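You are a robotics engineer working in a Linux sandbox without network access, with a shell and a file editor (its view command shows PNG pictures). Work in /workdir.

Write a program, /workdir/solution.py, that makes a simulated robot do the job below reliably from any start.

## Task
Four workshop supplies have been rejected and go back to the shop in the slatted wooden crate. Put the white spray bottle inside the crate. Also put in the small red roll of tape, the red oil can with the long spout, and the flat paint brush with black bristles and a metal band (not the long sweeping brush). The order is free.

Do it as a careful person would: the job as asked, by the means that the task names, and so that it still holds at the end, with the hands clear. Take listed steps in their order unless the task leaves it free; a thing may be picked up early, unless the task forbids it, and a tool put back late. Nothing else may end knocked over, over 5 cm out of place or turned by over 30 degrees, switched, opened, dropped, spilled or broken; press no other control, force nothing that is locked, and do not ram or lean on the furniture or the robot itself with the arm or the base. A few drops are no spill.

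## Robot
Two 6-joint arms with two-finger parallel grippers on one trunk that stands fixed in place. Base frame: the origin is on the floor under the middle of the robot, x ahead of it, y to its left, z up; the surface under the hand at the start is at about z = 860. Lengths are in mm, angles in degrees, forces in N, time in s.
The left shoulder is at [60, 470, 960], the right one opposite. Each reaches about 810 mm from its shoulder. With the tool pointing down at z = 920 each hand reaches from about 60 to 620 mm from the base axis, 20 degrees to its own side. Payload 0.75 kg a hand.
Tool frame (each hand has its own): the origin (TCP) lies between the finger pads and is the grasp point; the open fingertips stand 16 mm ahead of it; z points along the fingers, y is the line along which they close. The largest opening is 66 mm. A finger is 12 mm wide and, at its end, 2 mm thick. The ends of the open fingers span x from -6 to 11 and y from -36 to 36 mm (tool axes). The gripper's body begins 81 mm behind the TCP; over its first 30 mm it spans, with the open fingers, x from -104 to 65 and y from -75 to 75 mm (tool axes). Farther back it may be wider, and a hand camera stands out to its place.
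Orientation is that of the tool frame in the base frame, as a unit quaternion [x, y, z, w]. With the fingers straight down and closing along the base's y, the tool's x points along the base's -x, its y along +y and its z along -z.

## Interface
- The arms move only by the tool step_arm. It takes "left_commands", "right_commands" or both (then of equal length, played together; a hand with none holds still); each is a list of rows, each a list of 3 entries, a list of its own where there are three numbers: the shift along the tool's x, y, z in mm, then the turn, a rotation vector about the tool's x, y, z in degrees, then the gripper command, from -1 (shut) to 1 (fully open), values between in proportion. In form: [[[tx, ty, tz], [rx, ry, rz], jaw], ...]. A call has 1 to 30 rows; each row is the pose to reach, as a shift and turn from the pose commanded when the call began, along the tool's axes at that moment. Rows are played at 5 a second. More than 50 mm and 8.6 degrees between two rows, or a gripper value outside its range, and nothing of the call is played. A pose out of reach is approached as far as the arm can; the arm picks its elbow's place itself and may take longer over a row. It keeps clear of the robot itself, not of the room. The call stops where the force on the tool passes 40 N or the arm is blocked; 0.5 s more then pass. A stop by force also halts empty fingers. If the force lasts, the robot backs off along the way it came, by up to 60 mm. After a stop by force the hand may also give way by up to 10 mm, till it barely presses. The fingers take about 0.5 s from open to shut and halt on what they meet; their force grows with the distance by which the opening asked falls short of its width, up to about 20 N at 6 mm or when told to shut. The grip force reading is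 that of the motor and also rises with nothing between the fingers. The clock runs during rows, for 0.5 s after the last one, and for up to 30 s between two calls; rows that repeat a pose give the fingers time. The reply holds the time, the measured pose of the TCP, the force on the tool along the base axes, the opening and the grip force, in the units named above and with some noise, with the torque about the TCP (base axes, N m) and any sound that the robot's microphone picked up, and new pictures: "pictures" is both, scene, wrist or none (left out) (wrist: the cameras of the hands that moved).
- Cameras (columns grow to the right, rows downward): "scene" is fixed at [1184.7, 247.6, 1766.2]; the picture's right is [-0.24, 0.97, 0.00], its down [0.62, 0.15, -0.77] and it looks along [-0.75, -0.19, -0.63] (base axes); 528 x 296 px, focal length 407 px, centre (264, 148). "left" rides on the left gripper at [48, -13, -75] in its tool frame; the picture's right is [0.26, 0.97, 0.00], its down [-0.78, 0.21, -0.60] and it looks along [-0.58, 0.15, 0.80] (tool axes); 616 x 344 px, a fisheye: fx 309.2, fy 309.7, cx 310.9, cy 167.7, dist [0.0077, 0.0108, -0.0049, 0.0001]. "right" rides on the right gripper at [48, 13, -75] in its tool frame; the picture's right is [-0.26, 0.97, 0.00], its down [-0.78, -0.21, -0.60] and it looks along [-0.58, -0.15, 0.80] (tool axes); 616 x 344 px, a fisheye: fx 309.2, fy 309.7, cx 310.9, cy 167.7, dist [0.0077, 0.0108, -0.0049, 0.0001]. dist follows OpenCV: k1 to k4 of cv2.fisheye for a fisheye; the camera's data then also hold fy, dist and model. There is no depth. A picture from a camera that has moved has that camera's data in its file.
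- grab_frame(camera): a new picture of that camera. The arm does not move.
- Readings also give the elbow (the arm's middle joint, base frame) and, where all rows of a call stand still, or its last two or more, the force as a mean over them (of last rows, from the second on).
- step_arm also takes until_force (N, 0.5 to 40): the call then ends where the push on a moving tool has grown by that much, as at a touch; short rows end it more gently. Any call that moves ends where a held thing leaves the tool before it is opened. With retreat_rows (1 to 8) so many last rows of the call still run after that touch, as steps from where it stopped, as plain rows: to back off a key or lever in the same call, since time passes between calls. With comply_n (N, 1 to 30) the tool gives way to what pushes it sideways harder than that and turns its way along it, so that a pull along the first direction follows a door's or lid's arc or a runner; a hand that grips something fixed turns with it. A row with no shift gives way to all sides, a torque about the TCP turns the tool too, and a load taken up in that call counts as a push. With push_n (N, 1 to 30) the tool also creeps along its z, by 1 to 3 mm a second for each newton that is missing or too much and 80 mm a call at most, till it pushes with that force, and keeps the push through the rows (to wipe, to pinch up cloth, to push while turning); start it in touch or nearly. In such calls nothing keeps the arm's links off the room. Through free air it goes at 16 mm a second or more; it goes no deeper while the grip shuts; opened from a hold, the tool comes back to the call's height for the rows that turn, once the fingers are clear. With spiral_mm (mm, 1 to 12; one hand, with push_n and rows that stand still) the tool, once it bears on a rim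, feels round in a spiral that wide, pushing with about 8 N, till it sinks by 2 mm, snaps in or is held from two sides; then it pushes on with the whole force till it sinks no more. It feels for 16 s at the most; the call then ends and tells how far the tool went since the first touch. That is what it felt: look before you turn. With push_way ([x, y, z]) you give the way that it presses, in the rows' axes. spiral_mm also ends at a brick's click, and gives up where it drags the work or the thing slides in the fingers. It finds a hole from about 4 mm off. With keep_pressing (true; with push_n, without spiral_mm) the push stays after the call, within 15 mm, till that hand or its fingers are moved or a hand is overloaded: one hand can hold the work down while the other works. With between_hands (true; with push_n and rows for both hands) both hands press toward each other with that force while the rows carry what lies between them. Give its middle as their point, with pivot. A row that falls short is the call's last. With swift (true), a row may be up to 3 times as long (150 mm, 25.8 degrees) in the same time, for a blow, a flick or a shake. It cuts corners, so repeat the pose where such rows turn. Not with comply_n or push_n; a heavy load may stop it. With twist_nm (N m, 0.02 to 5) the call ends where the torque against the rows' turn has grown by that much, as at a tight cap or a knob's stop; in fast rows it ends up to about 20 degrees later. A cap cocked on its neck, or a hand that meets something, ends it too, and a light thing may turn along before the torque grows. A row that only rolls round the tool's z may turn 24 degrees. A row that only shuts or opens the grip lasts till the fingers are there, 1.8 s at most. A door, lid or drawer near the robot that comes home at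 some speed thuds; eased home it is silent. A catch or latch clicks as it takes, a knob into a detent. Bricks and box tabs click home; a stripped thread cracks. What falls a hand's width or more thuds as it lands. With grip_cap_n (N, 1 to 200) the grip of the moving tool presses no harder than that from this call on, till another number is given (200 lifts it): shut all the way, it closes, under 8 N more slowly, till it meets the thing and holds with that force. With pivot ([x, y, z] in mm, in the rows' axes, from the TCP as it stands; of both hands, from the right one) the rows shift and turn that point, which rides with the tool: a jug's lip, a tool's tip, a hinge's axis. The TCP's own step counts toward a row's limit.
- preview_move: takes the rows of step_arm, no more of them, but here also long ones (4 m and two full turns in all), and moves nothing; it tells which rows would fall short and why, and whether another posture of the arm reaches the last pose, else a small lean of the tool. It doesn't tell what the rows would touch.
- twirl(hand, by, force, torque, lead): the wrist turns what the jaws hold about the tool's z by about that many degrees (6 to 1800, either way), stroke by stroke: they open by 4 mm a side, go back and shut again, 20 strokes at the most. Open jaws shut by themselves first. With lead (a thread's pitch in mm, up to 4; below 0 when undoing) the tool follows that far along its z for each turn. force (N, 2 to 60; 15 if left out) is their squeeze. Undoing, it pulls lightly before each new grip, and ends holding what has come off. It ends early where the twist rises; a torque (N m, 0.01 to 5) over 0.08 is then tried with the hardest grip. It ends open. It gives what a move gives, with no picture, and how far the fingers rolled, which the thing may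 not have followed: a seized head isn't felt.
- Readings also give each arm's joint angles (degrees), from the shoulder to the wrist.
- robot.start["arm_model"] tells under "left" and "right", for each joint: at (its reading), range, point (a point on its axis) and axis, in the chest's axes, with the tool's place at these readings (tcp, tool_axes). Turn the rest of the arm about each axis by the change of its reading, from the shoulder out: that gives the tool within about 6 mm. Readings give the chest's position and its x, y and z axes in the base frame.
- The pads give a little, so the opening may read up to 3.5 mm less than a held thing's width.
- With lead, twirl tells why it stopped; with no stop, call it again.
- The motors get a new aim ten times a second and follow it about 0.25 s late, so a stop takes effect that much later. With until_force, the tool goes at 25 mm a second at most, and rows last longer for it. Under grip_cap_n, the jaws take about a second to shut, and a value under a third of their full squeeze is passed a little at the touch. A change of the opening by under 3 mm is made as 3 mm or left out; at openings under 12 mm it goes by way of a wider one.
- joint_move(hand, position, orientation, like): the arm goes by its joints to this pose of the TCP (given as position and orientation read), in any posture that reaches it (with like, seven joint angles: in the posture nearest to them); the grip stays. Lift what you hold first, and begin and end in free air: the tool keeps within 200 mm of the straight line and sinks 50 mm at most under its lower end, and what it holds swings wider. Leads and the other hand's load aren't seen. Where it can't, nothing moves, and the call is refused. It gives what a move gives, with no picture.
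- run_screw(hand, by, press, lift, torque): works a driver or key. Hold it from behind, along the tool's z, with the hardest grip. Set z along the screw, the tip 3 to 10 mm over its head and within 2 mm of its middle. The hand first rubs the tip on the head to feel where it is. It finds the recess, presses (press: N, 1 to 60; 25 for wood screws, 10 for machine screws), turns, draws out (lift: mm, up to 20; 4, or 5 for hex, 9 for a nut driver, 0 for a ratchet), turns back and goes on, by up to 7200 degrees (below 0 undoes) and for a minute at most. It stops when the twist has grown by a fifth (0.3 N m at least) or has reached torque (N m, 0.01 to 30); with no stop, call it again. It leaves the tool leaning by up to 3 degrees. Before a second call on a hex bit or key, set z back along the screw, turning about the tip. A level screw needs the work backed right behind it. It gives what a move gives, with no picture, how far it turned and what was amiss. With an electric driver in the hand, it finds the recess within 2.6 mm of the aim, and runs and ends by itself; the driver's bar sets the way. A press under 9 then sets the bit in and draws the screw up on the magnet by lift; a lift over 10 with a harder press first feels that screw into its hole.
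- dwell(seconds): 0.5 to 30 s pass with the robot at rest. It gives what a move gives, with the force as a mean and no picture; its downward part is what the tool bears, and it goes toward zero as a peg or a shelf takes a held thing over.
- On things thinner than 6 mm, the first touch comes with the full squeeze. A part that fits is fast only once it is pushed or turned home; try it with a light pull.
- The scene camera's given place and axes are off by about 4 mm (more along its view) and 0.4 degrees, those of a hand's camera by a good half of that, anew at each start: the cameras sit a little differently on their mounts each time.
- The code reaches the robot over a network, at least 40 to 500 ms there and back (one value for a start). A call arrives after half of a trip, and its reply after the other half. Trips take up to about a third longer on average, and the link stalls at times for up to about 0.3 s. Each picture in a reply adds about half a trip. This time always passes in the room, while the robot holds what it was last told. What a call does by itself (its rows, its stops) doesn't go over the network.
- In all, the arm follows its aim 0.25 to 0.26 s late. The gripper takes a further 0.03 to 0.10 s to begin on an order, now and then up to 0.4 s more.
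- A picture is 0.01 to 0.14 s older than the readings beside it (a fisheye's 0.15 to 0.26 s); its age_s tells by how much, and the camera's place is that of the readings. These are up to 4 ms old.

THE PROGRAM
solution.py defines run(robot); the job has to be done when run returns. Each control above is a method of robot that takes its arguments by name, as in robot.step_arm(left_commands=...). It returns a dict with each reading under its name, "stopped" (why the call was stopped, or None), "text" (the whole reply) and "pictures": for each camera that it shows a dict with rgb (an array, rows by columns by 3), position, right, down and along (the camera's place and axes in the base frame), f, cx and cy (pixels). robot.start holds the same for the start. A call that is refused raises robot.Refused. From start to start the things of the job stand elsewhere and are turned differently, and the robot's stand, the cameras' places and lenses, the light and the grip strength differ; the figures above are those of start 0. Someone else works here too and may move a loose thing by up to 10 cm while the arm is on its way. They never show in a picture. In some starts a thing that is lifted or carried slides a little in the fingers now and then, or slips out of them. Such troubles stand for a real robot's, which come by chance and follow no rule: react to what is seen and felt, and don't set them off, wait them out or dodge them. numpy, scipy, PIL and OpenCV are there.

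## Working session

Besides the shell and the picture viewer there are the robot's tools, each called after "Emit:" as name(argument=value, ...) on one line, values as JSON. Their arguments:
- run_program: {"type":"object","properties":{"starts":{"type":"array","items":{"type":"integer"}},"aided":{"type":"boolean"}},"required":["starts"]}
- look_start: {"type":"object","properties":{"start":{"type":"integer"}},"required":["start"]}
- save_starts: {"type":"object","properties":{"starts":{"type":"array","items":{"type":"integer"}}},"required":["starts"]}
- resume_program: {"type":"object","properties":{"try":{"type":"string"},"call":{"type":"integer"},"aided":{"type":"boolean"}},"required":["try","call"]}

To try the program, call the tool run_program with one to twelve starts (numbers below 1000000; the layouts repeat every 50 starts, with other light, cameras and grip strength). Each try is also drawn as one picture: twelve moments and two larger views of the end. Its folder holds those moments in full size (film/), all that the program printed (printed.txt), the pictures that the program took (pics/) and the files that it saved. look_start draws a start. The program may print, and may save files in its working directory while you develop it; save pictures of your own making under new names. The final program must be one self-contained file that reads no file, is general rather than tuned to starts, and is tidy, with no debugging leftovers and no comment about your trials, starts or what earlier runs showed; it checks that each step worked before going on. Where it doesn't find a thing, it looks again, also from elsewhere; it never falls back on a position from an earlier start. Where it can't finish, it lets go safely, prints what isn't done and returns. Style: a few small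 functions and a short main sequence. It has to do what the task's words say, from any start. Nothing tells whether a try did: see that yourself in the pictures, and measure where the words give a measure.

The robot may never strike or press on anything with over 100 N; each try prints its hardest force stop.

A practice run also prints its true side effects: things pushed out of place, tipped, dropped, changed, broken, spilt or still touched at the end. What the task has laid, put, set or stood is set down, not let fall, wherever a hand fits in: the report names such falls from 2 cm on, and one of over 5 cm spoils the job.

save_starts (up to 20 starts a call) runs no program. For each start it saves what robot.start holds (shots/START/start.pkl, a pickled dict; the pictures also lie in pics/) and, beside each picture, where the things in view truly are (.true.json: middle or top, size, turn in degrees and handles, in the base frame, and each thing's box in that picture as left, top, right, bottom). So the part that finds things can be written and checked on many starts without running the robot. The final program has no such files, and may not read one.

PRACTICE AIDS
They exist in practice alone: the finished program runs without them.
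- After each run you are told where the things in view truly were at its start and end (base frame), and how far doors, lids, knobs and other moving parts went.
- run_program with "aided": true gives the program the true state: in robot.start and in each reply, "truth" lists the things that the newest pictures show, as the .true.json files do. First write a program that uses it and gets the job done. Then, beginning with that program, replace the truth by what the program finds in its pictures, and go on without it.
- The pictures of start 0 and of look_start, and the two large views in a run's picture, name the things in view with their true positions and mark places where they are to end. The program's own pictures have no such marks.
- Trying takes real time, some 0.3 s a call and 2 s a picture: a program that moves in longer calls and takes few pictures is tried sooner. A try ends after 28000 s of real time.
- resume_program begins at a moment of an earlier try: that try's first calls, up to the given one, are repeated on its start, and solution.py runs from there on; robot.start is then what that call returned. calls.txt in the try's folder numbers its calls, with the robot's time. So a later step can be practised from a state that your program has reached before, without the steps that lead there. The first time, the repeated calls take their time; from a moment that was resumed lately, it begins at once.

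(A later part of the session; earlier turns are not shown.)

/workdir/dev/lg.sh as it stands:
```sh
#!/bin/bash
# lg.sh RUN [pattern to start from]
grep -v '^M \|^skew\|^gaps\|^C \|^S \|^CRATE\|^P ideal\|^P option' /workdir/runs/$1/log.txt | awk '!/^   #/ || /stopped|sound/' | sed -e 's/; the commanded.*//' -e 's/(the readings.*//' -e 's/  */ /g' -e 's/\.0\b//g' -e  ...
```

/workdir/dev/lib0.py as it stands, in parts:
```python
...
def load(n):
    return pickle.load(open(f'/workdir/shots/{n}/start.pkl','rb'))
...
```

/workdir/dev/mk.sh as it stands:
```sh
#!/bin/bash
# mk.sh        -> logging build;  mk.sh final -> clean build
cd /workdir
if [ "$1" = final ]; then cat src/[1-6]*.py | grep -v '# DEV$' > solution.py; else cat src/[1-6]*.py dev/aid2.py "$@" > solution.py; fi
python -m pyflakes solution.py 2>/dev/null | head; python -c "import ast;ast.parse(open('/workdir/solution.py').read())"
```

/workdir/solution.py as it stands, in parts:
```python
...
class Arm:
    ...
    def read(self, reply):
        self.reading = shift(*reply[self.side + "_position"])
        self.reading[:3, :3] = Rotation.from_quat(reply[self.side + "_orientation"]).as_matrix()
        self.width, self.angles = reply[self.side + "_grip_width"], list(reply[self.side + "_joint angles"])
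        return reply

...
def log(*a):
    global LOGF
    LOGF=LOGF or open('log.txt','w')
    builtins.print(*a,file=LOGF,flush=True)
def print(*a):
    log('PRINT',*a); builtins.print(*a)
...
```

```bash
cd /workdir && sed -i 's/^# Planning grips, spots and paths\. .*/# Planning. The crate is modelled as boxes (middle, half size) and the arm as balls (middle, radius)./' src/40_plan.py && dev/mk.sh final && cp solution.py /tmp/final.py && cat > dev/same.py <<'E'
"""same.py RUN: does the clean build give the same commands as the logged run?"""
import sys,pickle,numpy as np
G={}; exec(compile(open('/tmp/final.py').read(),'final','exec'),G); start,L=pickle.load(open(sys.argv[1]+'/log.pkl','rb'))
class Fake:
    Refused=type('Refused',(Exception,),{}); i=0; worst=0
    def __getattr__(s,name):
        def call(**kw):
            n,k,r=L[s.i]; assert n==name,(s.i,n,name); s.i+=1
            for key in kw:
                if key.endswith('commands'):
                    a,b=[np.array([x[0]+x[1]+[x[2]] for x in q[key]]) for q in (kw,k)]
                    s.worst=max(s.worst,np.abs(a-b).max())
            return r
        return call
f=Fake(); f.start=start; G['run'](f); print(f.i,len(L),f.worst)
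E
export OMP_NUM_THREADS=1; (timeout 550 python dev/same.py runs/021_start30 2>&1 | tail -6) & (timeout 550 python dev/same.py runs/021_start37 2>&1 | tail -6); wait; python -m pyflakes solution.py; python -m pycodestyle --max-line-length=120 solution.py 2>&1 | head; grep -n 'INFO\|log(\|dev_' solution.py; wc -l solution.py
```

```text
The paint brush is in the crate.
The roll of tape is in the crate.
The oil can is in the crate.
The spray bottle is in the crate.
212 212 0
Setback: the paint brush has been moved
The paint brush is in the crate.
The roll of tape is in the crate.
The oil can is in the crate.
The spray bottle is in the crate.
272 272 0
python3.13: No module named pycodestyle
327:    image = blurred(np.log(view.rgb + np.float32(12)), 0.7)
381:    r, g, b = np.moveaxis(np.log(image / wood), -1, 0)
383:    red, green = (tint - 0.22) / 0.12, np.minimum(-tint - 0.13, np.log(image[..., 1] / image[..., 0]) - 0.04) / 0.08
424:        pattern = np.log(cv2.remap(view.rgb, pixels, None, cv2.INTER_LINEAR).sum(-1, np.float32) + 36)
1168 solution.py
python3.13: No module named pyflakes
```

```bash
cd /workdir && dev/mk.sh; df -h /workdir | tail -1
```

```text
/dev/vda        252G  9.2G   72G  12% /
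```

Emit:
run_program(starts=[100,101,102,103,105,106,107,108,109,110,111,114], aided=true)

```text
start 100: the program ran to its end; ended at 487 s after 238 calls; force stops 0; side effects: none; picture: runs/023_start100/film.png
truly, at the start (base frame, mm): spray bottle middle [472.0, -266.0, 995.0], turned 86.0 degrees; wooden crate middle [520.0, -40.0, 965.0], turned -180.0 degrees; insulating tape middle [427.0, -409.0, 869.0], turned 158.0 degrees; oil can middle [397.0, 215.0, 953.0], turned 153.0 degrees; paint brush middle [395.0, 420.0, 868.0], turned 71.0 degrees; spray bottle trigger middle [469.0, -303.0, 1085.0], turned to -0.0 degrees (shut 0.0, open 20.0); hex bolt middle [532.0, -438.0, 888.0], turned -163.0 degrees; hex bolt middle [552.0, -373.0, 866.0], turned -109.0 degrees; hex bolt middle [553.0, -321.0, 866.0], turned 83.0 degrees; hex nut middle [588.0, -432.0, 864.0], turned 180.0 degrees; pine test block middle [585.0, 600.0, 879.0], turned -177.0 degrees; 9/16 inch spanner middle [615.0, 395.0, 864.0], turned -172.0 degrees; hex nut middle [618.0, -369.0, 864.0], turned -157.0 degrees
truly, at the end (base frame, mm): spray bottle middle [561.0, -122.0, 1007.0], turned 21.0 degrees; wooden crate middle [520.0, -40.0, 965.0], turned 180.0 degrees; insulating tape middle [400.0, -84.0, 881.0], turned -156.0 degrees; oil can middle [577.0, -45.0, 965.0], turned 140.0 degrees; paint brush middle [448.0, -17.0, 880.0], turned -54.0 degrees; hex bolt middle [532.0, -438.0, 888.0], turned -163.0 degrees; hex bolt middle [552.0, -373.0, 866.0], turned -109.0 degrees; hex bolt middle [553.0, -321.0, 866.0], turned 83.0 degrees; hex nut middle [588.0, -432.0, 864.0], turned 180.0 degrees; pine test block middle [585.0, 600.0, 879.0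], turned -177.0 degrees
truly, parts that move: spray bottle trigger turns from 0 (shut) to 20 (open) degrees: -0 at the start, -0 to -0 on the way, -0 at the end; hanger wheel turns from 0 (shut) to 360 (open) degrees: 0 at the start, 0 to 0 on the way, 0 at the end
Setback: the paint brush has been moved
The paint brush is in the crate.
The roll of tape is in the crate.
The oil can is in the crate.
The spray bottle is in the crate.

start 101: the program ran to its end; ended at 670 s after 311 calls; force stops 0; side effects: none; picture: runs/023_start101/film.png
truly, at the start (base frame, mm): spray bottle middle [338.0, -323.0, 995.0], turned 143.0 degrees; wooden crate middle [470.0, -90.0, 965.0], turned -180.0 degrees; insulating tape middle [430.0, -562.0, 869.0], turned -96.0 degrees; oil can middle [358.0, 167.0, 953.0], turned -175.0 degrees; paint brush middle [319.0, 371.0, 868.0], turned -26.0 degrees; spray bottle trigger middle [367.0, -345.0, 1085.0], turned to -0.0 degrees (shut 0.0, open 20.0); hex bolt middle [482.0, -488.0, 888.0], turned -163.0 degrees; hex bolt middle [502.0, -423.0, 866.0], turned -109.0 degrees; hex bolt middle [503.0, -371.0, 866.0], turned 83.0 degrees; pine test block middle [535.0, 550.0, 879.0], turned -177.0 degrees; hex nut middle [538.0, -482.0, 864.0], turned 180.0 degrees; hex nut middle [551.0, -394.0, 864.0], turned -134.0 degrees; hex nut middle [568.0, -419.0, 864.0], turned -157.0 degrees; 9/16 inch spanner middle [565.0, 345.0, 864.0], turned -172.0 degrees; safety goggles middle [320.0, 790.0, 897.0], turned -80.0 degrees; flat washer middle [586.0, -472.0, 861.0], turned -169.0 degrees
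truly, at the end (base frame, mm): spray bottle middle [531.0, -99.0, 1007.0], turned 114.0 degrees; wooden crate middle [470.0, -89.0, 965.0], turned 180.0 degrees; insulating tape middle [342.0, -146.0, 881.0], turned 177.0 degrees; oil can middle [447.0, -3.0, 965.0], turned 172.0 degrees; paint brush middle [406.0, -77.0, 880.0], turned -53.0 degrees; hex bolt middle [482.0, -488.0, 888.0], turned -163.0 degrees; hex bolt middle [502.0, -423.0, 866.0], turned -109.0 degrees; hex bolt middle [503.0, -371.0, 866.0], turned 83.0 degrees; pine test block middle [535.0, 550.0, 879.0], turned -177.0 degrees; hex nut middle [538.0, -482.0, 864.0], turned 180.0 degrees; hex nut middle [551.0, -394.0, 864.0], turned -134.0 degrees; spray bottle trigger middle [545.0, -132.0, 1097.0], turned to -0.0 degrees (shut 0.0, open 20.0); safety goggles middle [320.0, 790.0, 897.0], turned -80.0 degrees; hex nut middle [568.0, -419.0, 864.0], turned -157.0 degrees; flat washer middle [586.0, -472.0, 861.0], turned -169.0 degrees; 9/16 inch spanner middle [565.0, 345.0, 864.0], turned -172.0 degrees
truly, parts that move: spray bottle trigger turns from 0 (shut) to 20 (open) degrees: -0 at the start, -0 to -0 on the way, -0 at the end; hanger wheel turns from 0 (shut) to 360 (open) degrees: 0 at the start, 0 to 0 on the way, 0 at the end
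Setback: the roll of tape has been moved
The paint brush is in the crate.
The roll of tape is in the crate.
The oil can is in the crate.
The spray bottle is in the crate.

start 102: the program ran to its end; ended at 515 s after 248 calls; force stops 0; side effects: none; picture: runs/023_start102/film.png
truly, at the start (base frame, mm): spray bottle middle [388.0, -312.0, 995.0], turned 36.0 degrees; wooden crate middle [470.0, -40.0, 965.0], turned -180.0 degrees; insulating tape middle [377.0, -461.0, 869.0], turned 63.0 degrees; oil can middle [437.0, 206.0, 953.0], turned 32.0 degrees; paint brush middle [361.0, 429.0, 868.0], turned 79.0 degrees; spray bottle trigger middle [358.0, -334.0, 1085.0], turned to -0.0 degrees (shut 0.0, open 20.0); hex bolt middle [482.0, -438.0, 888.0], turned -163.0 degrees; hex bolt middle [502.0, -373.0, 866.0], turned -109.0 degrees; hex nut middle [538.0, -432.0, 864.0], turned 180.0 degrees; hex bolt middle [503.0, -321.0, 866.0], turned 83.0 degrees; pine test block middle [535.0, 600.0, 879.0], turned -177.0 degrees; 9/16 inch spanner middle [565.0, 395.0, 864.0], turned -172.0 degrees; hex nut middle [568.0, -369.0, 864.0], turned -157.0 degrees; flat washer middle [586.0, -422.0, 861.0], turned -169.0 degrees; flat washer middle [578.0, -311.0, 861.0], turned -125.0 degrees; flat washer middle [614.0, -397.0, 861.0], turned -158.0 degrees
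truly, at the end (base frame, mm): spray bottle middle [443.0, 50.0, 1007.0], turned -18.0 degrees; wooden crate middle [470.0, -40.0, 965.0], turned 180.0 degrees; insulating tape middle [346.0, -94.0, 881.0], turned 146.0 degrees; oil can middle [552.0, -59.0, 965.0], turned 126.0 degrees; paint brush middle [414.0, -31.0, 880.0], turned -53.0 degrees; hex bolt middle [482.0, -438.0, 888.0], turned -163.0 degrees; hex bolt middle [502.0, -373.0, 866.0], turned -109.0 degrees; pine test block middle [535.0, 600.0, 879.0], turned -177.0 degrees; hex nut middle [538.0, -432.0, 864.0], turned 180.0 degrees; hex bolt middle [503.0, -321.0, 866.0], turned 83.0 degrees; 9/16 inch spanner middle [565.0, 395.0, 864.0], turned -172.0 degrees; hex nut middle [551.0, -344.0, 864.0], turned -134.0 degrees; hex nut middle [568.0, -369.0, 864.0], turned -157.0 degrees
truly, parts that move: spray bottle trigger turns from 0 (shut) to 20 (open) degrees: -0 at the start, -0 to -0 on the way, -0 at the end; hanger wheel turns from 0 (shut) to 360 (open) degrees: 0 at the start, 0 to 0 on the way, 0 at the end
Setback: the oil can is not in the fingers
The paint brush is in the crate.
The roll of tape is in the crate.
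The oil can is in the crate.
The spray bottle is in the crate.

start 103: the program ran to its end; ended at 489 s after 240 calls; force stops 0; side effects: none; picture: runs/023_start103/film.png
truly, at the start (base frame, mm): spray bottle middle [327.0, -175.0, 995.0], turned 7.0 degrees; wooden crate middle [470.0, 60.0, 965.0], turned -180.0 degrees; insulating tape middle [349.0, -452.0, 869.0], turned -35.0 degrees; oil can middle [403.0, 321.0, 953.0], turned 16.0 degrees; paint brush middle [374.0, 517.0, 868.0], turned 78.0 degrees; hex bolt middle [482.0, -338.0, 888.0], turned -163.0 degrees; 9/16 inch spanner middle [565.0, 495.0, 864.0], turned -172.0 degrees; hex bolt middle [502.0, -273.0, 866.0], turned -109.0 degrees; pine test block middle [535.0, 700.0, 879.0], turned -177.0 degrees; hex bolt middle [503.0, -221.0, 866.0], turned 83.0 degrees; flat washer middle [586.0, -322.0, 861.0], turned -169.0 degrees; lag screw middle [618.0, 427.0, 866.0], turned -93.0 degrees; lag screw middle [618.0, 397.0, 866.0], turned -91.0 degrees
truly, at the end (base frame, mm): spray bottle middle [415.0, 114.0, 1007.0], turned -32.0 degrees; wooden crate middle [470.0, 60.0, 965.0], turned -180.0 degrees; insulating tape middle [364.0, -19.0, 881.0], turned -62.0 degrees; oil can middle [499.0, -11.0, 965.0], turned 152.0 degrees; paint brush middle [543.0, 66.0, 880.0], turned -58.0 degrees; spray bottle trigger middle [384.0, 134.0, 1097.0], turned to -0.0 degrees (shut 0.0, open 20.0); hex bolt middle [482.0, -338.0, 888.0], turned -163.0 degrees; 9/16 inch spanner middle [565.0, 495.0, 864.0], turned -172.0 degrees; hex bolt middle [502.0, -273.0, 866.0], turned -109.0 degrees
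truly, parts that move: spray bottle trigger turns from 0 (shut) to 20 (open) degrees: -0 at the start, -0 to -0 on the way, -0 at the end; hanger wheel turns from 0 (shut) to 360 (open) degrees: 0 at the start, 0 to 0 on the way, 0 at the end
Setback: the roll of tape has been moved
The paint brush is in the crate.
The roll of tape is in the crate.
The oil can is in the crate.
The spray bottle is in the crate.

start 105: the program ran to its end; ended at 579 s after 284 calls; force stops 0; side effects: none; picture: runs/023_start105/film.png
truly, at the start (base frame, mm): spray bottle middle [347.0, -270.0, 995.0], turned 171.0 degrees; wooden crate middle [520.0, 10.0, 965.0], turned -180.0 degrees; insulating tape middle [451.0, -344.0, 869.0], turned -1.0 degrees; oil can middle [393.0, 263.0, 953.0], turned -170.0 degrees; paint brush middle [387.0, 480.0, 868.0], turned 128.0 degrees; spray bottle trigger middle [384.0, -276.0, 1085.0], turned to -0.0 degrees (shut 0.0, open 20.0); hex bolt middle [532.0, -388.0, 888.0], turned -163.0 degrees; hex bolt middle [552.0, -323.0, 866.0], turned -109.0 degrees; hex nut middle [588.0, -382.0, 864.0], turned 180.0 degrees; 9/16 inch spanner middle [615.0, 445.0, 864.0], turned -172.0 degrees; hex bolt middle [553.0, -271.0, 866.0], turned 83.0 degrees; pine test block middle [585.0, 650.0, 879.0], turned -177.0 degrees
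truly, at the end (base frame, mm): spray bottle middle [598.0, -71.0, 1007.0], turned -151.0 degrees; wooden crate middle [520.0, 10.0, 965.0], turned -180.0 degrees; insulating tape middle [400.0, -36.0, 881.0], turned 67.0 degrees; oil can middle [599.0, 9.0, 965.0], turned 161.0 degrees; paint brush middle [464.0, 19.0, 880.0], turned -51.0 degrees; hex bolt middle [532.0, -388.0, 888.0], turned -163.0 degrees; hex bolt middle [552.0, -323.0, 866.0], turned -109.0 degrees
truly, parts that move: spray bottle trigger turns from 0 (shut) to 20 (open) degrees: -0 at the start, -0 to -0 on the way, -0 at the end
The paint brush is in the crate.
The roll of tape is in the crate.
The oil can is in the crate.
The spray bottle is in the crate.

start 106: the program ran to its end; ended at 729 s after 318 calls; force stops 0; side effects: none; picture: runs/023_start106/film.png
truly, at the start (base frame, mm): spray bottle middle [362.0, -276.0, 995.0], turned 160.0 degrees; wooden crate middle [520.0, -40.0, 965.0], turned -180.0 degrees; insulating tape middle [488.0, -535.0, 869.0], turned -82.0 degrees; oil can middle [499.0, 248.0, 953.0], turned 107.0 degrees; paint brush middle [302.0, 332.0, 868.0], turned 112.0 degrees; spray bottle trigger middle [397.0, -288.0, 1085.0], turned to -0.0 degrees (shut 0.0, open 20.0); hex bolt middle [532.0, -438.0, 888.0], turned -163.0 degrees; hex bolt middle [552.0, -373.0, 866.0], turned -109.0 degrees; hex bolt middle [553.0, -321.0, 866.0], turned 83.0 degrees; hex nut middle [588.0, -432.0, 864.0], turned 180.0 degrees; pine test block middle [585.0, 600.0, 879.0], turned -177.0 degrees; 9/16 inch spanner middle [615.0, 395.0, 864.0], turned -172.0 degrees; hex nut middle [601.0, -344.0, 864.0], turned -134.0 degrees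; hex bolt middle [552.0, -254.0, 866.0], turned -143.0 degrees; hex nut middle [618.0, -369.0, 864.0], turned -157.0 degrees; safety goggles middle [370.0, 840.0, 897.0], turned -80.0 degrees
truly, at the end (base frame, mm): spray bottle middle [576.0, -37.0, 1007.0], turned 122.0 degrees; wooden crate middle [520.0, -40.0, 965.0], turned 180.0 degrees; insulating tape middle [397.0, -95.0, 881.0], turned -169.0 degrees; oil can middle [499.0, 46.0, 965.0], turned 178.0 degrees; paint brush middle [457.0, -28.0, 880.0], turned -52.0 degrees; hex bolt middle [532.0, -438.0, 888.0], turned -163.0 degrees; hex bolt middle [552.0, -373.0, 866.0], turned -109.0 degrees; hex bolt middle [553.0, -321.0, 866.0], turned 83.0 degrees; hex nut middle [588.0, -432.0, 864.0], turned 180.0 degrees
truly, parts that move: spray bottle trigger turns from 0 (shut) to 20 (open) degrees: -0 at the start, -0 to -0 on the way, -0 at the end; hanger wheel turns from 0 (shut) to 360 (open) degrees: 0 at the start, 0 to 0 on the way, 0 at the end
Setback: the paint brush is not in the fingers
The paint brush is in the crate.
The roll of tape is in the crate.
The oil can is in the crate.
The spray bottle is in the crate.

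start 107: the program ran to its end; ended at 703 s after 285 calls; force stops 1, the hardest at 40 N; side effects: none; picture: runs/023_start107/film.png
truly, at the start (base frame, mm): spray bottle middle [281.0, -362.0, 995.0], turned 158.0 degrees; wooden crate middle [470.0, -90.0, 965.0], turned -180.0 degrees; insulating tape middle [374.0, -508.0, 869.0], turned -147.0 degrees; oil can middle [439.0, 204.0, 953.0], turned -171.0 degrees; paint brush middle [274.0, 213.0, 868.0], turned -92.0 degrees; spray bottle trigger middle [315.0, -376.0, 1085.0], turned to -0.0 degrees (shut 0.0, open 20.0); hex bolt middle [482.0, -488.0, 888.0], turned -163.0 degrees; hex bolt middle [502.0, -423.0, 866.0], turned -109.0 degrees; hex bolt middle [503.0, -371.0, 866.0], turned 83.0 degrees; pine test block middle [535.0, 550.0, 879.0], turned -177.0 degrees; hex nut middle [538.0, -482.0, 864.0], turned 180.0 degrees; hex nut middle [551.0, -394.0, 864.0], turned -134.0 degrees; hex nut middle [568.0, -419.0, 864.0], turned -157.0 degrees; safety goggles middle [320.0, 790.0, 897.0], turned -80.0 degrees; 9/16 inch spanner middle [565.0, 345.0, 864.0], turned -172.0 degrees; flat washer middle [586.0, -472.0, 861.0], turned -169.0 degrees
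truly, at the end (base frame, mm): spray bottle middle [607.0, -89.0, 1007.0], turned 125.0 degrees; wooden crate middle [470.0, -90.0, 965.0], turned 180.0 degrees; insulating tape middle [343.0, -148.0, 881.0], turned -176.0 degrees; oil can middle [524.0, -95.0, 965.0], turned 135.0 degrees; paint brush middle [408.0, -79.0, 880.0], turned -54.0 degrees; hex bolt middle [482.0, -488.0, 888.0], turned -163.0 degrees; hex bolt middle [502.0, -423.0, 866.0], turned -109.0 degrees; hex bolt middle [503.0, -371.0, 866.0], turned 83.0 degrees; pine test block middle [535.0, 550.0, 879.0], turned -177.0 degrees; hex nut middle [538.0, -482.0, 864.0], turned 180.0 degrees; hex nut middle [551.0, -394.0, 864.0], turned -134.0 degrees; hex nut middle [568.0, -419.0, 864.0], turned -157.0 degrees; 9/16 inch spanner middle [565.0, 345.0, 864.0], turned -172.0 degrees; flat washer middle [586.0, -472.0, 861.0], turned -169.0 degrees; safety goggles middle [320.0, 790.0, 897.0], turned -80.0 degrees
truly, parts that move: spray bottle trigger turns from 0 (shut) to 20 (open) degrees: -0 at the start, -0 to -0 on the way, -0 at the end
The paint brush is in the crate.
The roll of tape is in the crate.
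The oil can is in the crate.
The spray bottle is in the crate.

start 108: the program ran to its end; ended at 436 s after 213 calls; force stops 0; side effects: none; picture: runs/023_start108/film.png
truly, at the start (base frame, mm): spray bottle middle [401.0, -350.0, 995.0], turned 177.0 degrees; wooden crate middle [394.0, -89.0, 965.0], turned 2.0 degrees; insulating tape middle [383.0, -607.0, 869.0], turned 73.0 degrees; oil can middle [427.0, 220.0, 953.0], turned -150.0 degrees; paint brush middle [254.0, 253.0, 868.0], turned 106.0 degrees; spray bottle trigger middle [438.0, -352.0, 1085.0], turned to -0.0 degrees (shut 0.0, open 20.0); hex bolt middle [482.0, -488.0, 888.0], turned -163.0 degrees; hex bolt middle [502.0, -423.0, 866.0], turned -109.0 degrees; hex bolt middle [503.0, -371.0, 866.0], turned 83.0 degrees; pine test block middle [535.0, 550.0, 879.0], turned -177.0 degrees; hex nut middle [538.0, -482.0, 864.0], turned 180.0 degrees; hex bolt middle [502.0, -304.0, 866.0], turned -143.0 degrees; hex nut middle [551.0, -394.0, 864.0], turned -134.0 degrees; hex nut middle [568.0, -419.0, 864.0], turned -157.0 degrees; safety goggles middle [320.0, 790.0, 897.0], turned -80.0 degrees; 9/16 inch spanner middle [565.0, 345.0, 864.0], turned -172.0 degrees
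truly, at the end (base frame, mm): spray bottle middle [381.0, -3.0, 1007.0], turned 179.0 degrees; wooden crate middle [394.0, -89.0, 965.0], turned 2.0 degrees; insulating tape middle [277.0, -146.0, 881.0], turned -23.0 degrees; oil can middle [483.0, -105.0, 965.0], turned 145.0 degrees; paint brush middle [333.0, -76.0, 880.0], turned -51.0 degrees; hex bolt middle [482.0, -488.0, 888.0], turned -163.0 degrees; hex bolt middle [502.0, -423.0, 866.0], turned -109.0 degrees; hex bolt middle [503.0, -371.0, 866.0], turned 83.0 degrees; pine test block middle [535.0, 550.0, 879.0], turned -177.0 degrees; hex nut middle [538.0, -482.0, 864.0], turned 180.0 degrees; hex bolt middle [502.0, -304.0, 866.0], turned -143.0 degrees; hex nut middle [551.0, -394.0, 864.0], turned -134.0 degrees; hex nut middle [568.0, -419.0, 864.0], turned -157.0 degrees; flat washer middle [586.0, -472.0, 861.0], turned -169.0 degrees; 9/16 inch spanner middle [565.0, 345.0, 864.0], turned -172.0 degrees
truly, parts that move: spray bottle trigger turns from 0 (shut) to 20 (open) degrees: -0 at the start, -0 to -0 on the way, -0 at the end; hanger wheel turns from 0 (shut) to 360 (open) degrees: 0 at the start, 0 to 0 on the way, 0 at the end
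The paint brush is in the crate.
The roll of tape is in the crate.
The oil can is in the crate.
The spray bottle is in the crate.

start 109: the program ran to its end; ended at 1147 s after 500 calls; force stops 1, the hardest at 44 N; side effects: none; picture: runs/023_start109/film.png
truly, at the start (base frame, mm): spray bottle middle [361.0, -268.0, 995.0], turned 180.0 degrees; wooden crate middle [434.0, -21.0, 965.0], turned 5.0 degrees; insulating tape middle [485.0, -505.0, 869.0], turned 61.0 degrees; oil can middle [454.0, 238.0, 953.0], turned -175.0 degrees; paint brush middle [350.0, 419.0, 868.0], turned -93.0 degrees; spray bottle trigger middle [397.0, -268.0, 1085.0], turned to -0.0 degrees (shut 0.0, open 20.0); hex bolt middle [482.0, -438.0, 888.0], turned -163.0 degrees; hex bolt middle [502.0, -373.0, 866.0], turned -109.0 degrees; hex nut middle [538.0, -432.0, 864.0], turned 180.0 degrees; hex bolt middle [503.0, -321.0, 866.0], turned 83.0 degrees; pine test block middle [535.0, 600.0, 879.0], turned -177.0 degrees; 9/16 inch spanner middle [565.0, 395.0, 864.0], turned -172.0 degrees; hex nut middle [551.0, -344.0, 864.0], turned -134.0 degrees; hex nut middle [568.0, -369.0, 864.0], turned -157.0 degrees; hex bolt middle [502.0, -254.0, 866.0], turned -143.0 degrees; flat washer middle [586.0, -422.0, 861.0], turned -169.0 degrees
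truly, at the end (base frame, mm): spray bottle middle [549.0, 86.0, 1002.0], turned 139.0 degrees; wooden crate middle [436.0, -21.0, 965.0], turned 5.0 degrees; insulating tape middle [477.0, -94.0, 881.0], turned -30.0 degrees; oil can middle [330.0, -65.0, 965.0], turned 130.0 degrees; paint brush middle [373.0, 43.0, 884.0], turned 17.0 degrees; hex bolt middle [482.0, -438.0, 888.0], turned -163.0 degrees; hex bolt middle [502.0, -373.0, 866.0], turned -109.0 degrees; pine test block middle [535.0, 600.0, 879.0], turned -177.0 degrees; hex nut middle [538.0, -432.0, 864.0], turned 180.0 degrees; hex bolt middle [503.0, -321.0, 866.0], turned 83.0 degrees; 9/16 inch spanner middle [565.0, 395.0, 864.0], turned -172.0 degrees; hex nut middle [551.0, -344.0, 864.0], turned -134.0 degrees; hex nut middle [568.0, -369.0, 864.0], turned -157.0 degrees
truly, parts that move: spray bottle trigger turns from 0 (shut) to 20 (open) degrees: -0 at the start, -0 to -0 on the way, -0 at the end; hanger wheel turns from 0 (shut) to 360 (open) degrees: 0 at the start, 0 to 0 on the way, 0 at the end
Setback: the paint brush is gone from its place
Setback: the paint brush has been moved
Setback: stopped in row 5 (right hand): the force on the tool passed its limit at 44 N (the readings are from after the stop); the commanded pose is now the measured one
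Setback: there is no room to take the paint brush to its place
Setback: there is no room to take the paint brush to its place
The paint brush is NOT known to be in the crate.
The roll of tape is in the crate.
The oil can is in the crate.
The spray bottle is in the crate.

start 110: the program ran to its end; ended at 512 s after 239 calls; force stops 0; side effects: none; picture: runs/023_start110/film.png
truly, at the start (base frame, mm): spray bottle middle [337.0, -298.0, 995.0], turned -109.0 degrees; wooden crate middle [470.0, -40.0, 965.0], turned -180.0 degrees; insulating tape middle [460.0, -500.0, 869.0], turned -2.0 degrees; oil can middle [347.0, 209.0, 953.0], turned 175.0 degrees; paint brush middle [341.0, 394.0, 868.0], turned -177.0 degrees; spray bottle trigger middle [349.0, -263.0, 1085.0], turned to -0.0 degrees (shut 0.0, open 20.0); hex bolt middle [482.0, -438.0, 888.0], turned -163.0 degrees; hex bolt middle [502.0, -373.0, 866.0], turned -109.0 degrees; hex nut middle [538.0, -432.0, 864.0], turned 180.0 degrees; hex bolt middle [503.0, -321.0, 866.0], turned 83.0 degrees; pine test block middle [535.0, 600.0, 879.0], turned -177.0 degrees; 9/16 inch spanner middle [565.0, 395.0, 864.0], turned -172.0 degrees; flat washer middle [586.0, -422.0, 861.0], turned -169.0 degrees; flat washer middle [614.0, -397.0, 861.0], turned -158.0 degrees; sanding block middle [630.0, 560.0, 875.0], turned -94.0 degrees; flat washer middle [629.0, -438.0, 861.0], turned -180.0 degrees
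truly, at the end (base frame, mm): spray bottle middle [388.0, -122.0, 1007.0], turned 2.0 degrees; wooden crate middle [470.0, -40.0, 965.0], turned 180.0 degrees; insulating tape middle [495.0, -127.0, 881.0], turned -80.0 degrees; oil can middle [553.0, -49.0, 965.0], turned 151.0 degrees; paint brush middle [393.0, -10.0, 880.0], turned 137.0 degrees; spray bottle trigger middle [352.0, -124.0, 1097.0], turned to -0.0 degrees (shut 0.0, open 20.0); hex bolt middle [482.0, -438.0, 888.0], turned -163.0 degrees; hex bolt middle [502.0, -373.0, 866.0], turned -109.0 degrees; hex nut middle [538.0, -432.0, 864.0], turned 180.0 degrees; hex bolt middle [503.0, -321.0, 866.0], turned 83.0 degrees; pine test block middle [535.0, 600.0, 879.0], turned -177.0 degrees; hex nut middle [551.0, -344.0, 864.0], turned -134.0 degrees; 9/16 inch spanner middle [565.0, 395.0, 864.0], turned -172.0 degrees; hex nut middle [568.0, -369.0, 864.0], turned -157.0 degrees; flat washer middle [586.0, -422.0, 861.0], turned -169.0 degrees
truly, parts that move: spray bottle trigger turns from 0 (shut) to 20 (open) degrees: -0 at the start, -0 to -0 on the way, -0 at the end; hanger wheel turns from 0 (shut) to 360 (open) degrees: 0 at the start, 0 to 0 on the way, 0 at the end
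Setback: the paint brush has been moved
The paint brush is in the crate.
The roll of tape is in the crate.
The oil can is in the crate.
The spray bottle is in the crate.

start 111: the program ran to its end; ended at 530 s after 245 calls; force stops 0; side effects: none; picture: runs/023_start111/film.png
truly, at the start (base frame, mm): spray bottle middle [332.0, -297.0, 995.0], turned -3.0 degrees; wooden crate middle [449.0, -26.0, 965.0], turned 172.0 degrees; insulating tape middle [300.0, -381.0, 869.0], turned 82.0 degrees; oil can middle [449.0, 231.0, 953.0], turned 176.0 degrees; paint brush middle [344.0, 399.0, 868.0], turned -54.0 degrees; spray bottle trigger middle [295.0, -295.0, 1085.0], turned to -0.0 degrees (shut 0.0, open 20.0); hex bolt middle [482.0, -438.0, 888.0], turned -163.0 degrees; hex bolt middle [502.0, -373.0, 866.0], turned -109.0 degrees; hex nut middle [538.0, -432.0, 864.0], turned 180.0 degrees; hex bolt middle [503.0, -321.0, 866.0], turned 83.0 degrees; pine test block middle [535.0, 600.0, 879.0], turned -177.0 degrees; 9/16 inch spanner middle [565.0, 395.0, 864.0], turned -172.0 degrees; hex nut middle [568.0, -369.0, 864.0], turned -157.0 degrees; flat washer middle [586.0, -422.0, 861.0], turned -169.0 degrees; flat washer middle [578.0, -311.0, 861.0], turned -125.0 degrees; flat washer middle [614.0, -397.0, 861.0], turned -158.0 degrees
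truly, at the end (base frame, mm): spray bottle middle [515.0, -27.0, 1007.0], turned -64.0 degrees; wooden crate middle [449.0, -26.0, 965.0], turned 172.0 degrees; insulating tape middle [337.0, -84.0, 881.0], turned -95.0 degrees; oil can middle [457.0, 57.0, 965.0], turned -168.0 degrees; paint brush middle [395.0, -11.0, 880.0], turned -55.0 degrees; hex bolt middle [482.0, -438.0, 888.0], turned -163.0 degrees; hex bolt middle [502.0, -373.0, 866.0], turned -109.0 degrees; hex nut middle [538.0, -432.0, 864.0], turned 180.0 degrees; hex bolt middle [503.0, -321.0, 866.0], turned 83.0 degrees; pine test block middle [535.0, 600.0, 879.0], turned -177.0 degrees; 9/16 inch spanner middle [565.0, 395.0, 864.0], turned -172.0 degrees; hex nut middle [568.0, -369.0, 864.0], turned -157.0 degrees; flat washer middle [586.0, -422.0, 861.0], turned -169.0 degrees
truly, parts that move: spray bottle trigger turns from 0 (shut) to 20 (open) degrees: -0 at the start, -0 to -0 on the way, -0 at the end; hanger wheel turns from 0 (shut) to 360 (open) degrees: 0 at the start, 0 to 0 on the way, 0 at the end
The paint brush is in the crate.
The roll of tape is in the crate.
The oil can is in the crate.
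The spray bottle is in the crate.

start 114: the program ran to its end; ended at 586 s after 273 calls; force stops 0; side effects: none; picture: runs/023_start114/film.png
truly, at the start (base frame, mm): spray bottle middle [421.0, -429.0, 995.0], turned -94.0 degrees; wooden crate middle [470.0, -40.0, 965.0], turned -180.0 degrees; insulating tape middle [311.0, -337.0, 869.0], turned -163.0 degrees; oil can middle [410.0, 183.0, 953.0], turned 11.0 degrees; paint brush middle [350.0, 312.0, 868.0], turned -8.0 degrees; spray bottle trigger middle [423.0, -392.0, 1085.0], turned to -0.0 degrees (shut 0.0, open 20.0); pine test block middle [535.0, 600.0, 879.0], turned -177.0 degrees; 9/16 inch spanner middle [565.0, 395.0, 864.0], turned -172.0 degrees; hex nut middle [551.0, -344.0, 864.0], turned -134.0 degrees; hex nut middle [568.0, -369.0, 864.0], turned -157.0 degrees; sanding block middle [630.0, 560.0, 875.0], turned -94.0 degrees; flat washer middle [629.0, -438.0, 861.0], turned -180.0 degrees; flat washer middle [604.0, -339.0, 861.0], turned -136.0 degrees
truly, at the end (base frame, mm): spray bottle middle [532.0, 3.0, 1007.0], turned -147.0 degrees; wooden crate middle [470.0, -40.0, 965.0], turned -180.0 degrees; insulating tape middle [427.0, 42.0, 881.0], turned -150.0 degrees; oil can middle [336.0, -77.0, 965.0], turned 76.0 degrees; paint brush middle [412.0, -33.0, 880.0], turned -53.0 degrees; hex bolt middle [482.0, -438.0, 888.0], turned -163.0 degrees; hex bolt middle [502.0, -373.0, 866.0], turned -109.0 degrees; hex nut middle [538.0, -432.0, 864.0], turned 180.0 degrees; hex bolt middle [503.0, -321.0, 866.0], turned 83.0 degrees; pine test block middle [535.0, 600.0, 879.0], turned -177.0 degrees; hex nut middle [551.0, -344.0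, 864.0], turned -134.0 degrees; 9/16 inch spanner middle [565.0, 395.0, 864.0], turned -172.0 degrees; hex nut middle [568.0, -369.0, 864.0], turned -157.0 degrees; flat washer middle [586.0, -422.0, 861.0], turned -169.0 degrees
truly, parts that move: spray bottle trigger turns from 0 (shut) to 20 (open) degrees: -0 at the start, -0 to -0 on the way, -0 at the end
Setback: the roll of tape has been moved
The paint brush is in the crate.
The roll of tape is in the crate.
The oil can is in the crate.
The spray bottle is in the crate.
```

```bash
cd /workdir && dev/lg.sh 023_start109; python dev/nm.py runs/023_*
```

```text
T B [361, -268, 995] 180 0 [860, 1130]
T wooden crate [434, -21, 965] 5 0 [860, 1070]
T R [485, -505, 869] 61 0 [860, 879]
T C [454, 238, 953] -175 0 [860, 1046]
T P [350, 419, 868] -93 0 [860, 877]
F locate B [ 357.1 -264.8 860. ] 177 err [0.5 1.4] -3 seen 9 0.78/93 0.68/99 0.59/88 0.51/95 0.75/62 0.81/57
F locate C [422.9 237.3 860. ] -175 err [ 1.5 -0.5] -1 seen 10 0.85/86 0.80/87 0.89/71 0.88/59 0.90/52 0.86/53
F locate P [345.1 425.3 860. ] -93 err [1.2 4.6] -0 seen 10 0.94/67 0.87/67 0.89/63 0.93/49 0.88/51 0.97/38
F locate R [ 485.1 -500.9 860. ] 120 err [-0.8 1.4] 59 seen 8 0.81/39 0.88/33 0.87/31 0.82/33 0.86/31 0.84/32
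P plan P 0 cost 0.80 gaps [16. 59. 16. 85. 20. 15.] strain 0 [ 0.8 14.9 0. -0.4 0.7 0.1 0.4 0.7] spot [370.2 41.4] 22
F watch P [346.1 424. 860. ] -93 err [2.2 3.3] -1 d [ 1. -1.3] seen 1 rel 1.00 0.98/33 0.08/62
F watch P [345.4 421.4 860. ] -93 err [1.5 0.7] -0 d [-0.7 -2.5] seen 1 rel 0.83 0.82/30 0.13/63
T P [350, 419, 907] -93 0 [898, 915]
T P [423, 220, 1169] -33 4 [1153, 1185]
T P [393, 26, 1135] -13 9 [1120, 1150]
T P [371, 39, 903] 22 5 [884, 922]
T P [373, 38, 881] 22 1 [870, 892]
F locate P [365.1 38.1 872. ] 22 err [-4.6 -1.8] -0 d [-5. -3.3] seen 2 0.72/64 0.36/63 0.67/25 - -0.06/16
P plan R 0 cost 0.59 gaps [17. 46. 23. 86. 32. 24.] strain 0 [ 0.4 25. -47. 0.3 -0.8 -0.1 13.4 0. ] spot [476.1 -93.4] 33
F watch R [ 485.5 -501. 860. ] 120 err [-0.4 1.2] 59 d [ 0.4 -0.1] seen 2 rel 0.99 0.94/10 0.87/38
F watch R [ 485. -501.7 860. ] -10 err [-0.9 0.6] -71 d [-0.8 -0.6] seen 2 rel 0.96 0.94/28 0.87/39
T R [481, -507, 870] 54 1 [860, 880]
T R [483, -509, 909] 54 1 [899, 919]
T R [506, -258, 1157] 12 4 [1145, 1168]
T R [410, -80, 1147] 17 5 [1134, 1160]
T R [476, -94, 926] -31 1 [915, 936]
T R [475, -94, 894] -32 2 [883, 904]
T R [475, -94, 881] -30 0 [872, 891]
F locate R [473.1 -91.3 872. ] -70 err [0.3 0. ] -40 d [-3. 2.1] seen 3 0.90/32 0.88/28 0.91/20 0.19/23 -
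P plan C 2 cost 1.04 gaps [14. 32. 31. 56. 16. 30.] strain 1 [ 0.9 25.4 0. -0.8 -0.3 -0.4 0. 0. ] spot [319.6 -55.1] 130
F watch C [428.3 232.2 860. ] 172 err [ 6.9 -5.7] -13 d [ 5.4 -5.2] seen 1 rel 0.86 0.60/3 0.64/16
F watch C [426.5 239.5 860. ] -176 err [5.1 1.6] -2 d [3.6 2.1] seen 2 rel 0.86 0.92/19 0.55/18
T C [455, 236, 994] -176 0 [901, 1087]
T C [352, 177, 1225] 153 0 [1131, 1319]
T C [289, 97, 1271] 119 7 [1167, 1375]
T C [328, -63, 984] 130 5 [883, 1085]
T C [333, -72, 965] 130 5 [864, 1067]
T C [328, -65, 965] 130 0 [872, 1058]
F locate C [307.1 -44.5 872. ] 129 err [-0.3 -2.3] -1 d [-12.5 10.7] seen 1 0.89/60 0.45/76 0.33/80 - -0.20/27
F locate B [ 356.5 -264. 860. ] 176 err [-0.5 2.3] -4 d [-0.6 0.8] seen 9 0.72/108 0.71/99 0.74/80 0.66/84 0.79/60 0.73/41
F locate C [306.8 -42.8 872. ] 131 err [-0.8 -0.5] 0 d [-12.8 12.3] seen 7 0.86/84 0.78/78 0.76/72 0.64/57 0.36/79 0.77/23
F locate P [225.5 -44. 872. ] -171 err [-144.4 -84.8] 168 d [-139.7 -82.1] seen 5 0.62/42 0.64/36 0.93/25 0.82/21 0.29/57 0.52/24
F locate R [473. -93.6 872. ] 60 err [-0. -2.3] 90 d [-0.1 -2.4] seen 6 0.88/31 0.85/31 0.87/30 0.69/32 0.65/32 0.87/22
P plan P 0 cost 13.28 gaps [ 26. -13. 27. 29. -10. 30. 7. inf] strain 0 [ 1.8 25.8 0. -0.7 -0.2 0. 7.8 -6.5] spot [142.4 -57.1] 5
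F watch P [365.4 29. 872. ] 22 err [ -4.5 -11.8] 0 d [139.9 73. ] seen 0 rel 0.64 - 0.39/64
F locate P [223. -42.4 872. ] -166 err [-146.9 -83.2] 172 d [-2.5 1.6] seen 3 0.95/26 0.57/42 0.59/26 0.24/50 -0.20/31
PRINT Setback: the P is gone from its place
P plan P 0 cost 18.84 gaps [ 26. -20. 28. 30. -11. 31. 6. inf] strain 0 [ 1.7 25.1 0. -0.6 -0.2 0. 2.3 -5.3] spot [140.9 -56.8] 6
F watch P [259.1 -22. 872. ] -145 err [-110.9 -62.8] -167 d [36. 20.4] seen 1 rel 0.54 -0.20/39 0.90/41
F locate P [208.4 -46.4 872. ] -164 err [-161.6 -87.2] 174 d [-50.7 -24.4] seen 3 0.57/46 0.95/24 0.67/28 0.21/53 -0.20/34
PRINT Setback: the P has been moved
P plan P 0 cost 14.72 gaps [ 21. -15. 40. -12. 28. 38.] strain 0 [ 1.3 19.4 0. -0.1 -0. 0.5 13.4 -1.1] spot [410.3 -23.1] -109
F watch P [368. 29.9 872. ] 20 err [ -2. -10.8] -1 d [159.6 76.3] seen 0 rel 0.95 - 0.38/63
F watch P [219.8 -43. 860. ] -148 err [-150.2 -82.8] -169 d [11.4 3.4] seen 1 rel 0.75 -0.20/17 0.97/27
 #305 step_arm right 5 t 714.9 p [223.4 -33.6 944.9] f [ 0.2 -0.9 -0.8] w 47.5 0.1 stopped in row 5 (right hand): the force on the tool passed its limit at 44 N 
F locate P [213.9 -44.6 872. ] -165 err [-155. -84.3] 173 d [5.6 1.8] seen 3 0.55/46 0.96/23 0.69/26 0.21/54 -0.20/6
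PRINT Setback: stopped in row 5 (right hand): the force on the tool passed its limit at 44 N 
P plan P 0 cost 25.68 gaps [ 48. -22. 47. 57. -19. 58. 9. inf] strain 0 [ 1.4 19.7 0. -1. -0.3 0. 6.8 -0.5] spot [114.5 -63.4] 6
PRINT Setback: there is no room to take the P to its place
F locate B [ 356.5 -264.7 860. ] 177 err [-0.6 2. ] -4 d [-0. -0.7] seen 10 0.74/100 0.64/85 0.73/72 0.52/93 0.73/62 0.69/63
F locate C [308.2 -40.5 872. ] 132 err [-1.1 2.3] 1 d [1.4 2.3] seen 5 0.80/87 0.81/78 0.84/61 0.79/64 0.82/50 0.41/79
F locate P [231.7 -85.5 872. ] -156 err [-138.8 -124.9] -177 d [ 17.7 -40.9] seen 4 0.98/32 0.94/27 0.45/44 1.00/15 0.79/15 1.00/2
F locate R [474.6 -93.7 872. ] -50 err [ 0.7 -1.2] -21 d [ 1.5 -0. ] seen 6 0.87/31 0.88/30 0.83/31 0.72/29 0.92/20 0.66/20
P plan P 0 cost 39.34 gaps [ 15. -26. 32. -26. 28. inf] strain 0 [ 1.8 22.5 0. -0.2 0. 0.5 5.6 -3.5] spot [408.8 -21. ] -105
PRINT Setback: there is no room to take the P to its place
F locate B [ 356. -264.2 860. ] 177 err [-1.5 2.9] -3 d [-0.5 0.5] seen 10 0.74/92 0.79/71 0.62/86 0.63/64 0.73/47 0.82/39
F locate C [307.9 -41.2 872. ] 131 err [-1.1 2.1] 0 d [-0.4 -0.7] seen 5 0.82/76 0.81/59 0.80/55 0.89/36 0.83/39 0.40/79
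F locate P [216.1 -44.5 872. ] -160 err [-153.7 -83.7] 178 d [-15.6 40.9] seen 5 0.45/50 0.97/23 0.77/27 0.31/61 0.45/40 0.83/19
F locate R [474.5 -93.9 872. ] 160 err [ 0.9 -1.4] -171 d [-0. -0.2] seen 6 0.89/31 0.87/31 0.88/30 0.88/30 0.69/32 0.72/16
P plan B 1 cost 0.30 gaps [53. 71. 79. 40. 83. 60. inf] strain 1 [ 1.5 65. -0.3 0.5 0.4 0.4 0. 0. ] spot [507.5 29.2] 149
F watch B [ 358.7 -258.3 860. ] 173 err [1.2 8.8] -7 d [2.7 5.9] seen 2 rel 0.85 0.50/89 0.69/80
F watch B [ 358.3 -261.7 860. ] 178 err [0.9 5.3] -3 d [2.3 2.5] seen 2 rel 0.89 0.54/66 0.69/86
T B [358, -269, 1012] 174 2 [874, 1149]
T B [379, -143, 1285] 167 3 [1148, 1423]
T B [377, -91, 1305] 143 5 [1165, 1444]
T B [505, 31, 1018] 146 2 [882, 1155]
T B [513, 25, 1013] 144 5 [873, 1153]
T C [332, -69, 965] 130 2 [868, 1062]
T P [374, 39, 884] 20 5 [866, 903]
T B [549, 86, 1002] 139 29 [869, 1134]
T C [330, -65, 965] 130 0 [872, 1058]
T P [373, 43, 884] 17 5 [867, 902]
F locate B [567.5 115.5 872. ] 126 err [26. 23.8] -14 d [60. 86.3] seen 2 0.57/109 0.60/104 0.40/106 0.35/84 0.07/63
PRINT The P is NOT known to be in the crate.
PRINT The R is in the crate.
PRINT The C is in the crate.
PRINT The B is in the crate.
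cpu 364
023_start100 S ['3.4', '2.91'] | br0 g16 | br0 g14 e2 route5 | ta0 g21 e1 | ca1 g17 | bo2 g20
023_start101 S ['3.38', '3.24', '2.85', '3.29'] | br0 g13 e1 | ta0 g25 | ta0 g19 e1 | ca2 g3 tilt13 route5 UNSEEN | bo1 g43
023_start102 S ['2.89', '2.94'] | br0 g21 e1 | ta0 g22 e0 | ca1 g17 LOST | ca1 g24 | bo1 g22
023_start103 S ['3.86', '2.4'] | br0 g17 e0 | ta0 g11 | ta0 g11 e1 route9 | ca1 g29 | bo1 g35
023_start105 S ['4.26', '2.61', '3.02', '2.45'] | br0 g21 e4 | ta0 g19 e2 | ca1 g21 | bo2 g23 UNSEEN
023_start106 S ['3.12', '2.98', '2.85', '2.96'] | br0 g16 e1 LOST | br0 g17 e3 | ta0 g19 e1 | ca2 g6 tilt14 route5 UNSEEN | bo1 g38
023_start107 S ['2.76', '3.4', '2.79', '3.38'] | br0 g15 e2 STOP | ta0 g20 e0 | ca1 g14 UNSEEN | bo1 g18 route0
023_start108 S ['2.98', '3.25'] | br0 g17 e4 | ta0 g25 e3 | ca1 g26 | bo1 g26
023_start109 S ['3.2', '2.92', '2.79', '2.52', '3.11', '2.87', '3.04', '2.65'] | br0 g16 e1 | ta0 g17 e1 | ca2 g14 UNSEEN | br0 g-13 route-10 | br0 g-20 route-11 | br0 g-15 route-12 STOP route-1 | br0 g-22 | br0 g-26 | bo1 g40 tilt29
023_start110 S ['3.4', '2.78'] | br0 g12 | br0 g11 e2 | ta0 g14 e1 | ca1 g23 | bo1 g13 route-7
023_start111 S ['3.14', '2.89'] | br0 g23 e5 | ta0 g16 e1 | ca0 g43 | ca1 g18 | bo1 g29
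023_start114 S ['3.39', '3.01'] | br0 g21 e2 | ta0 g15 | ta0 g16 e1 | ca0 g32 | ca1 g11 | bo0 g40
```

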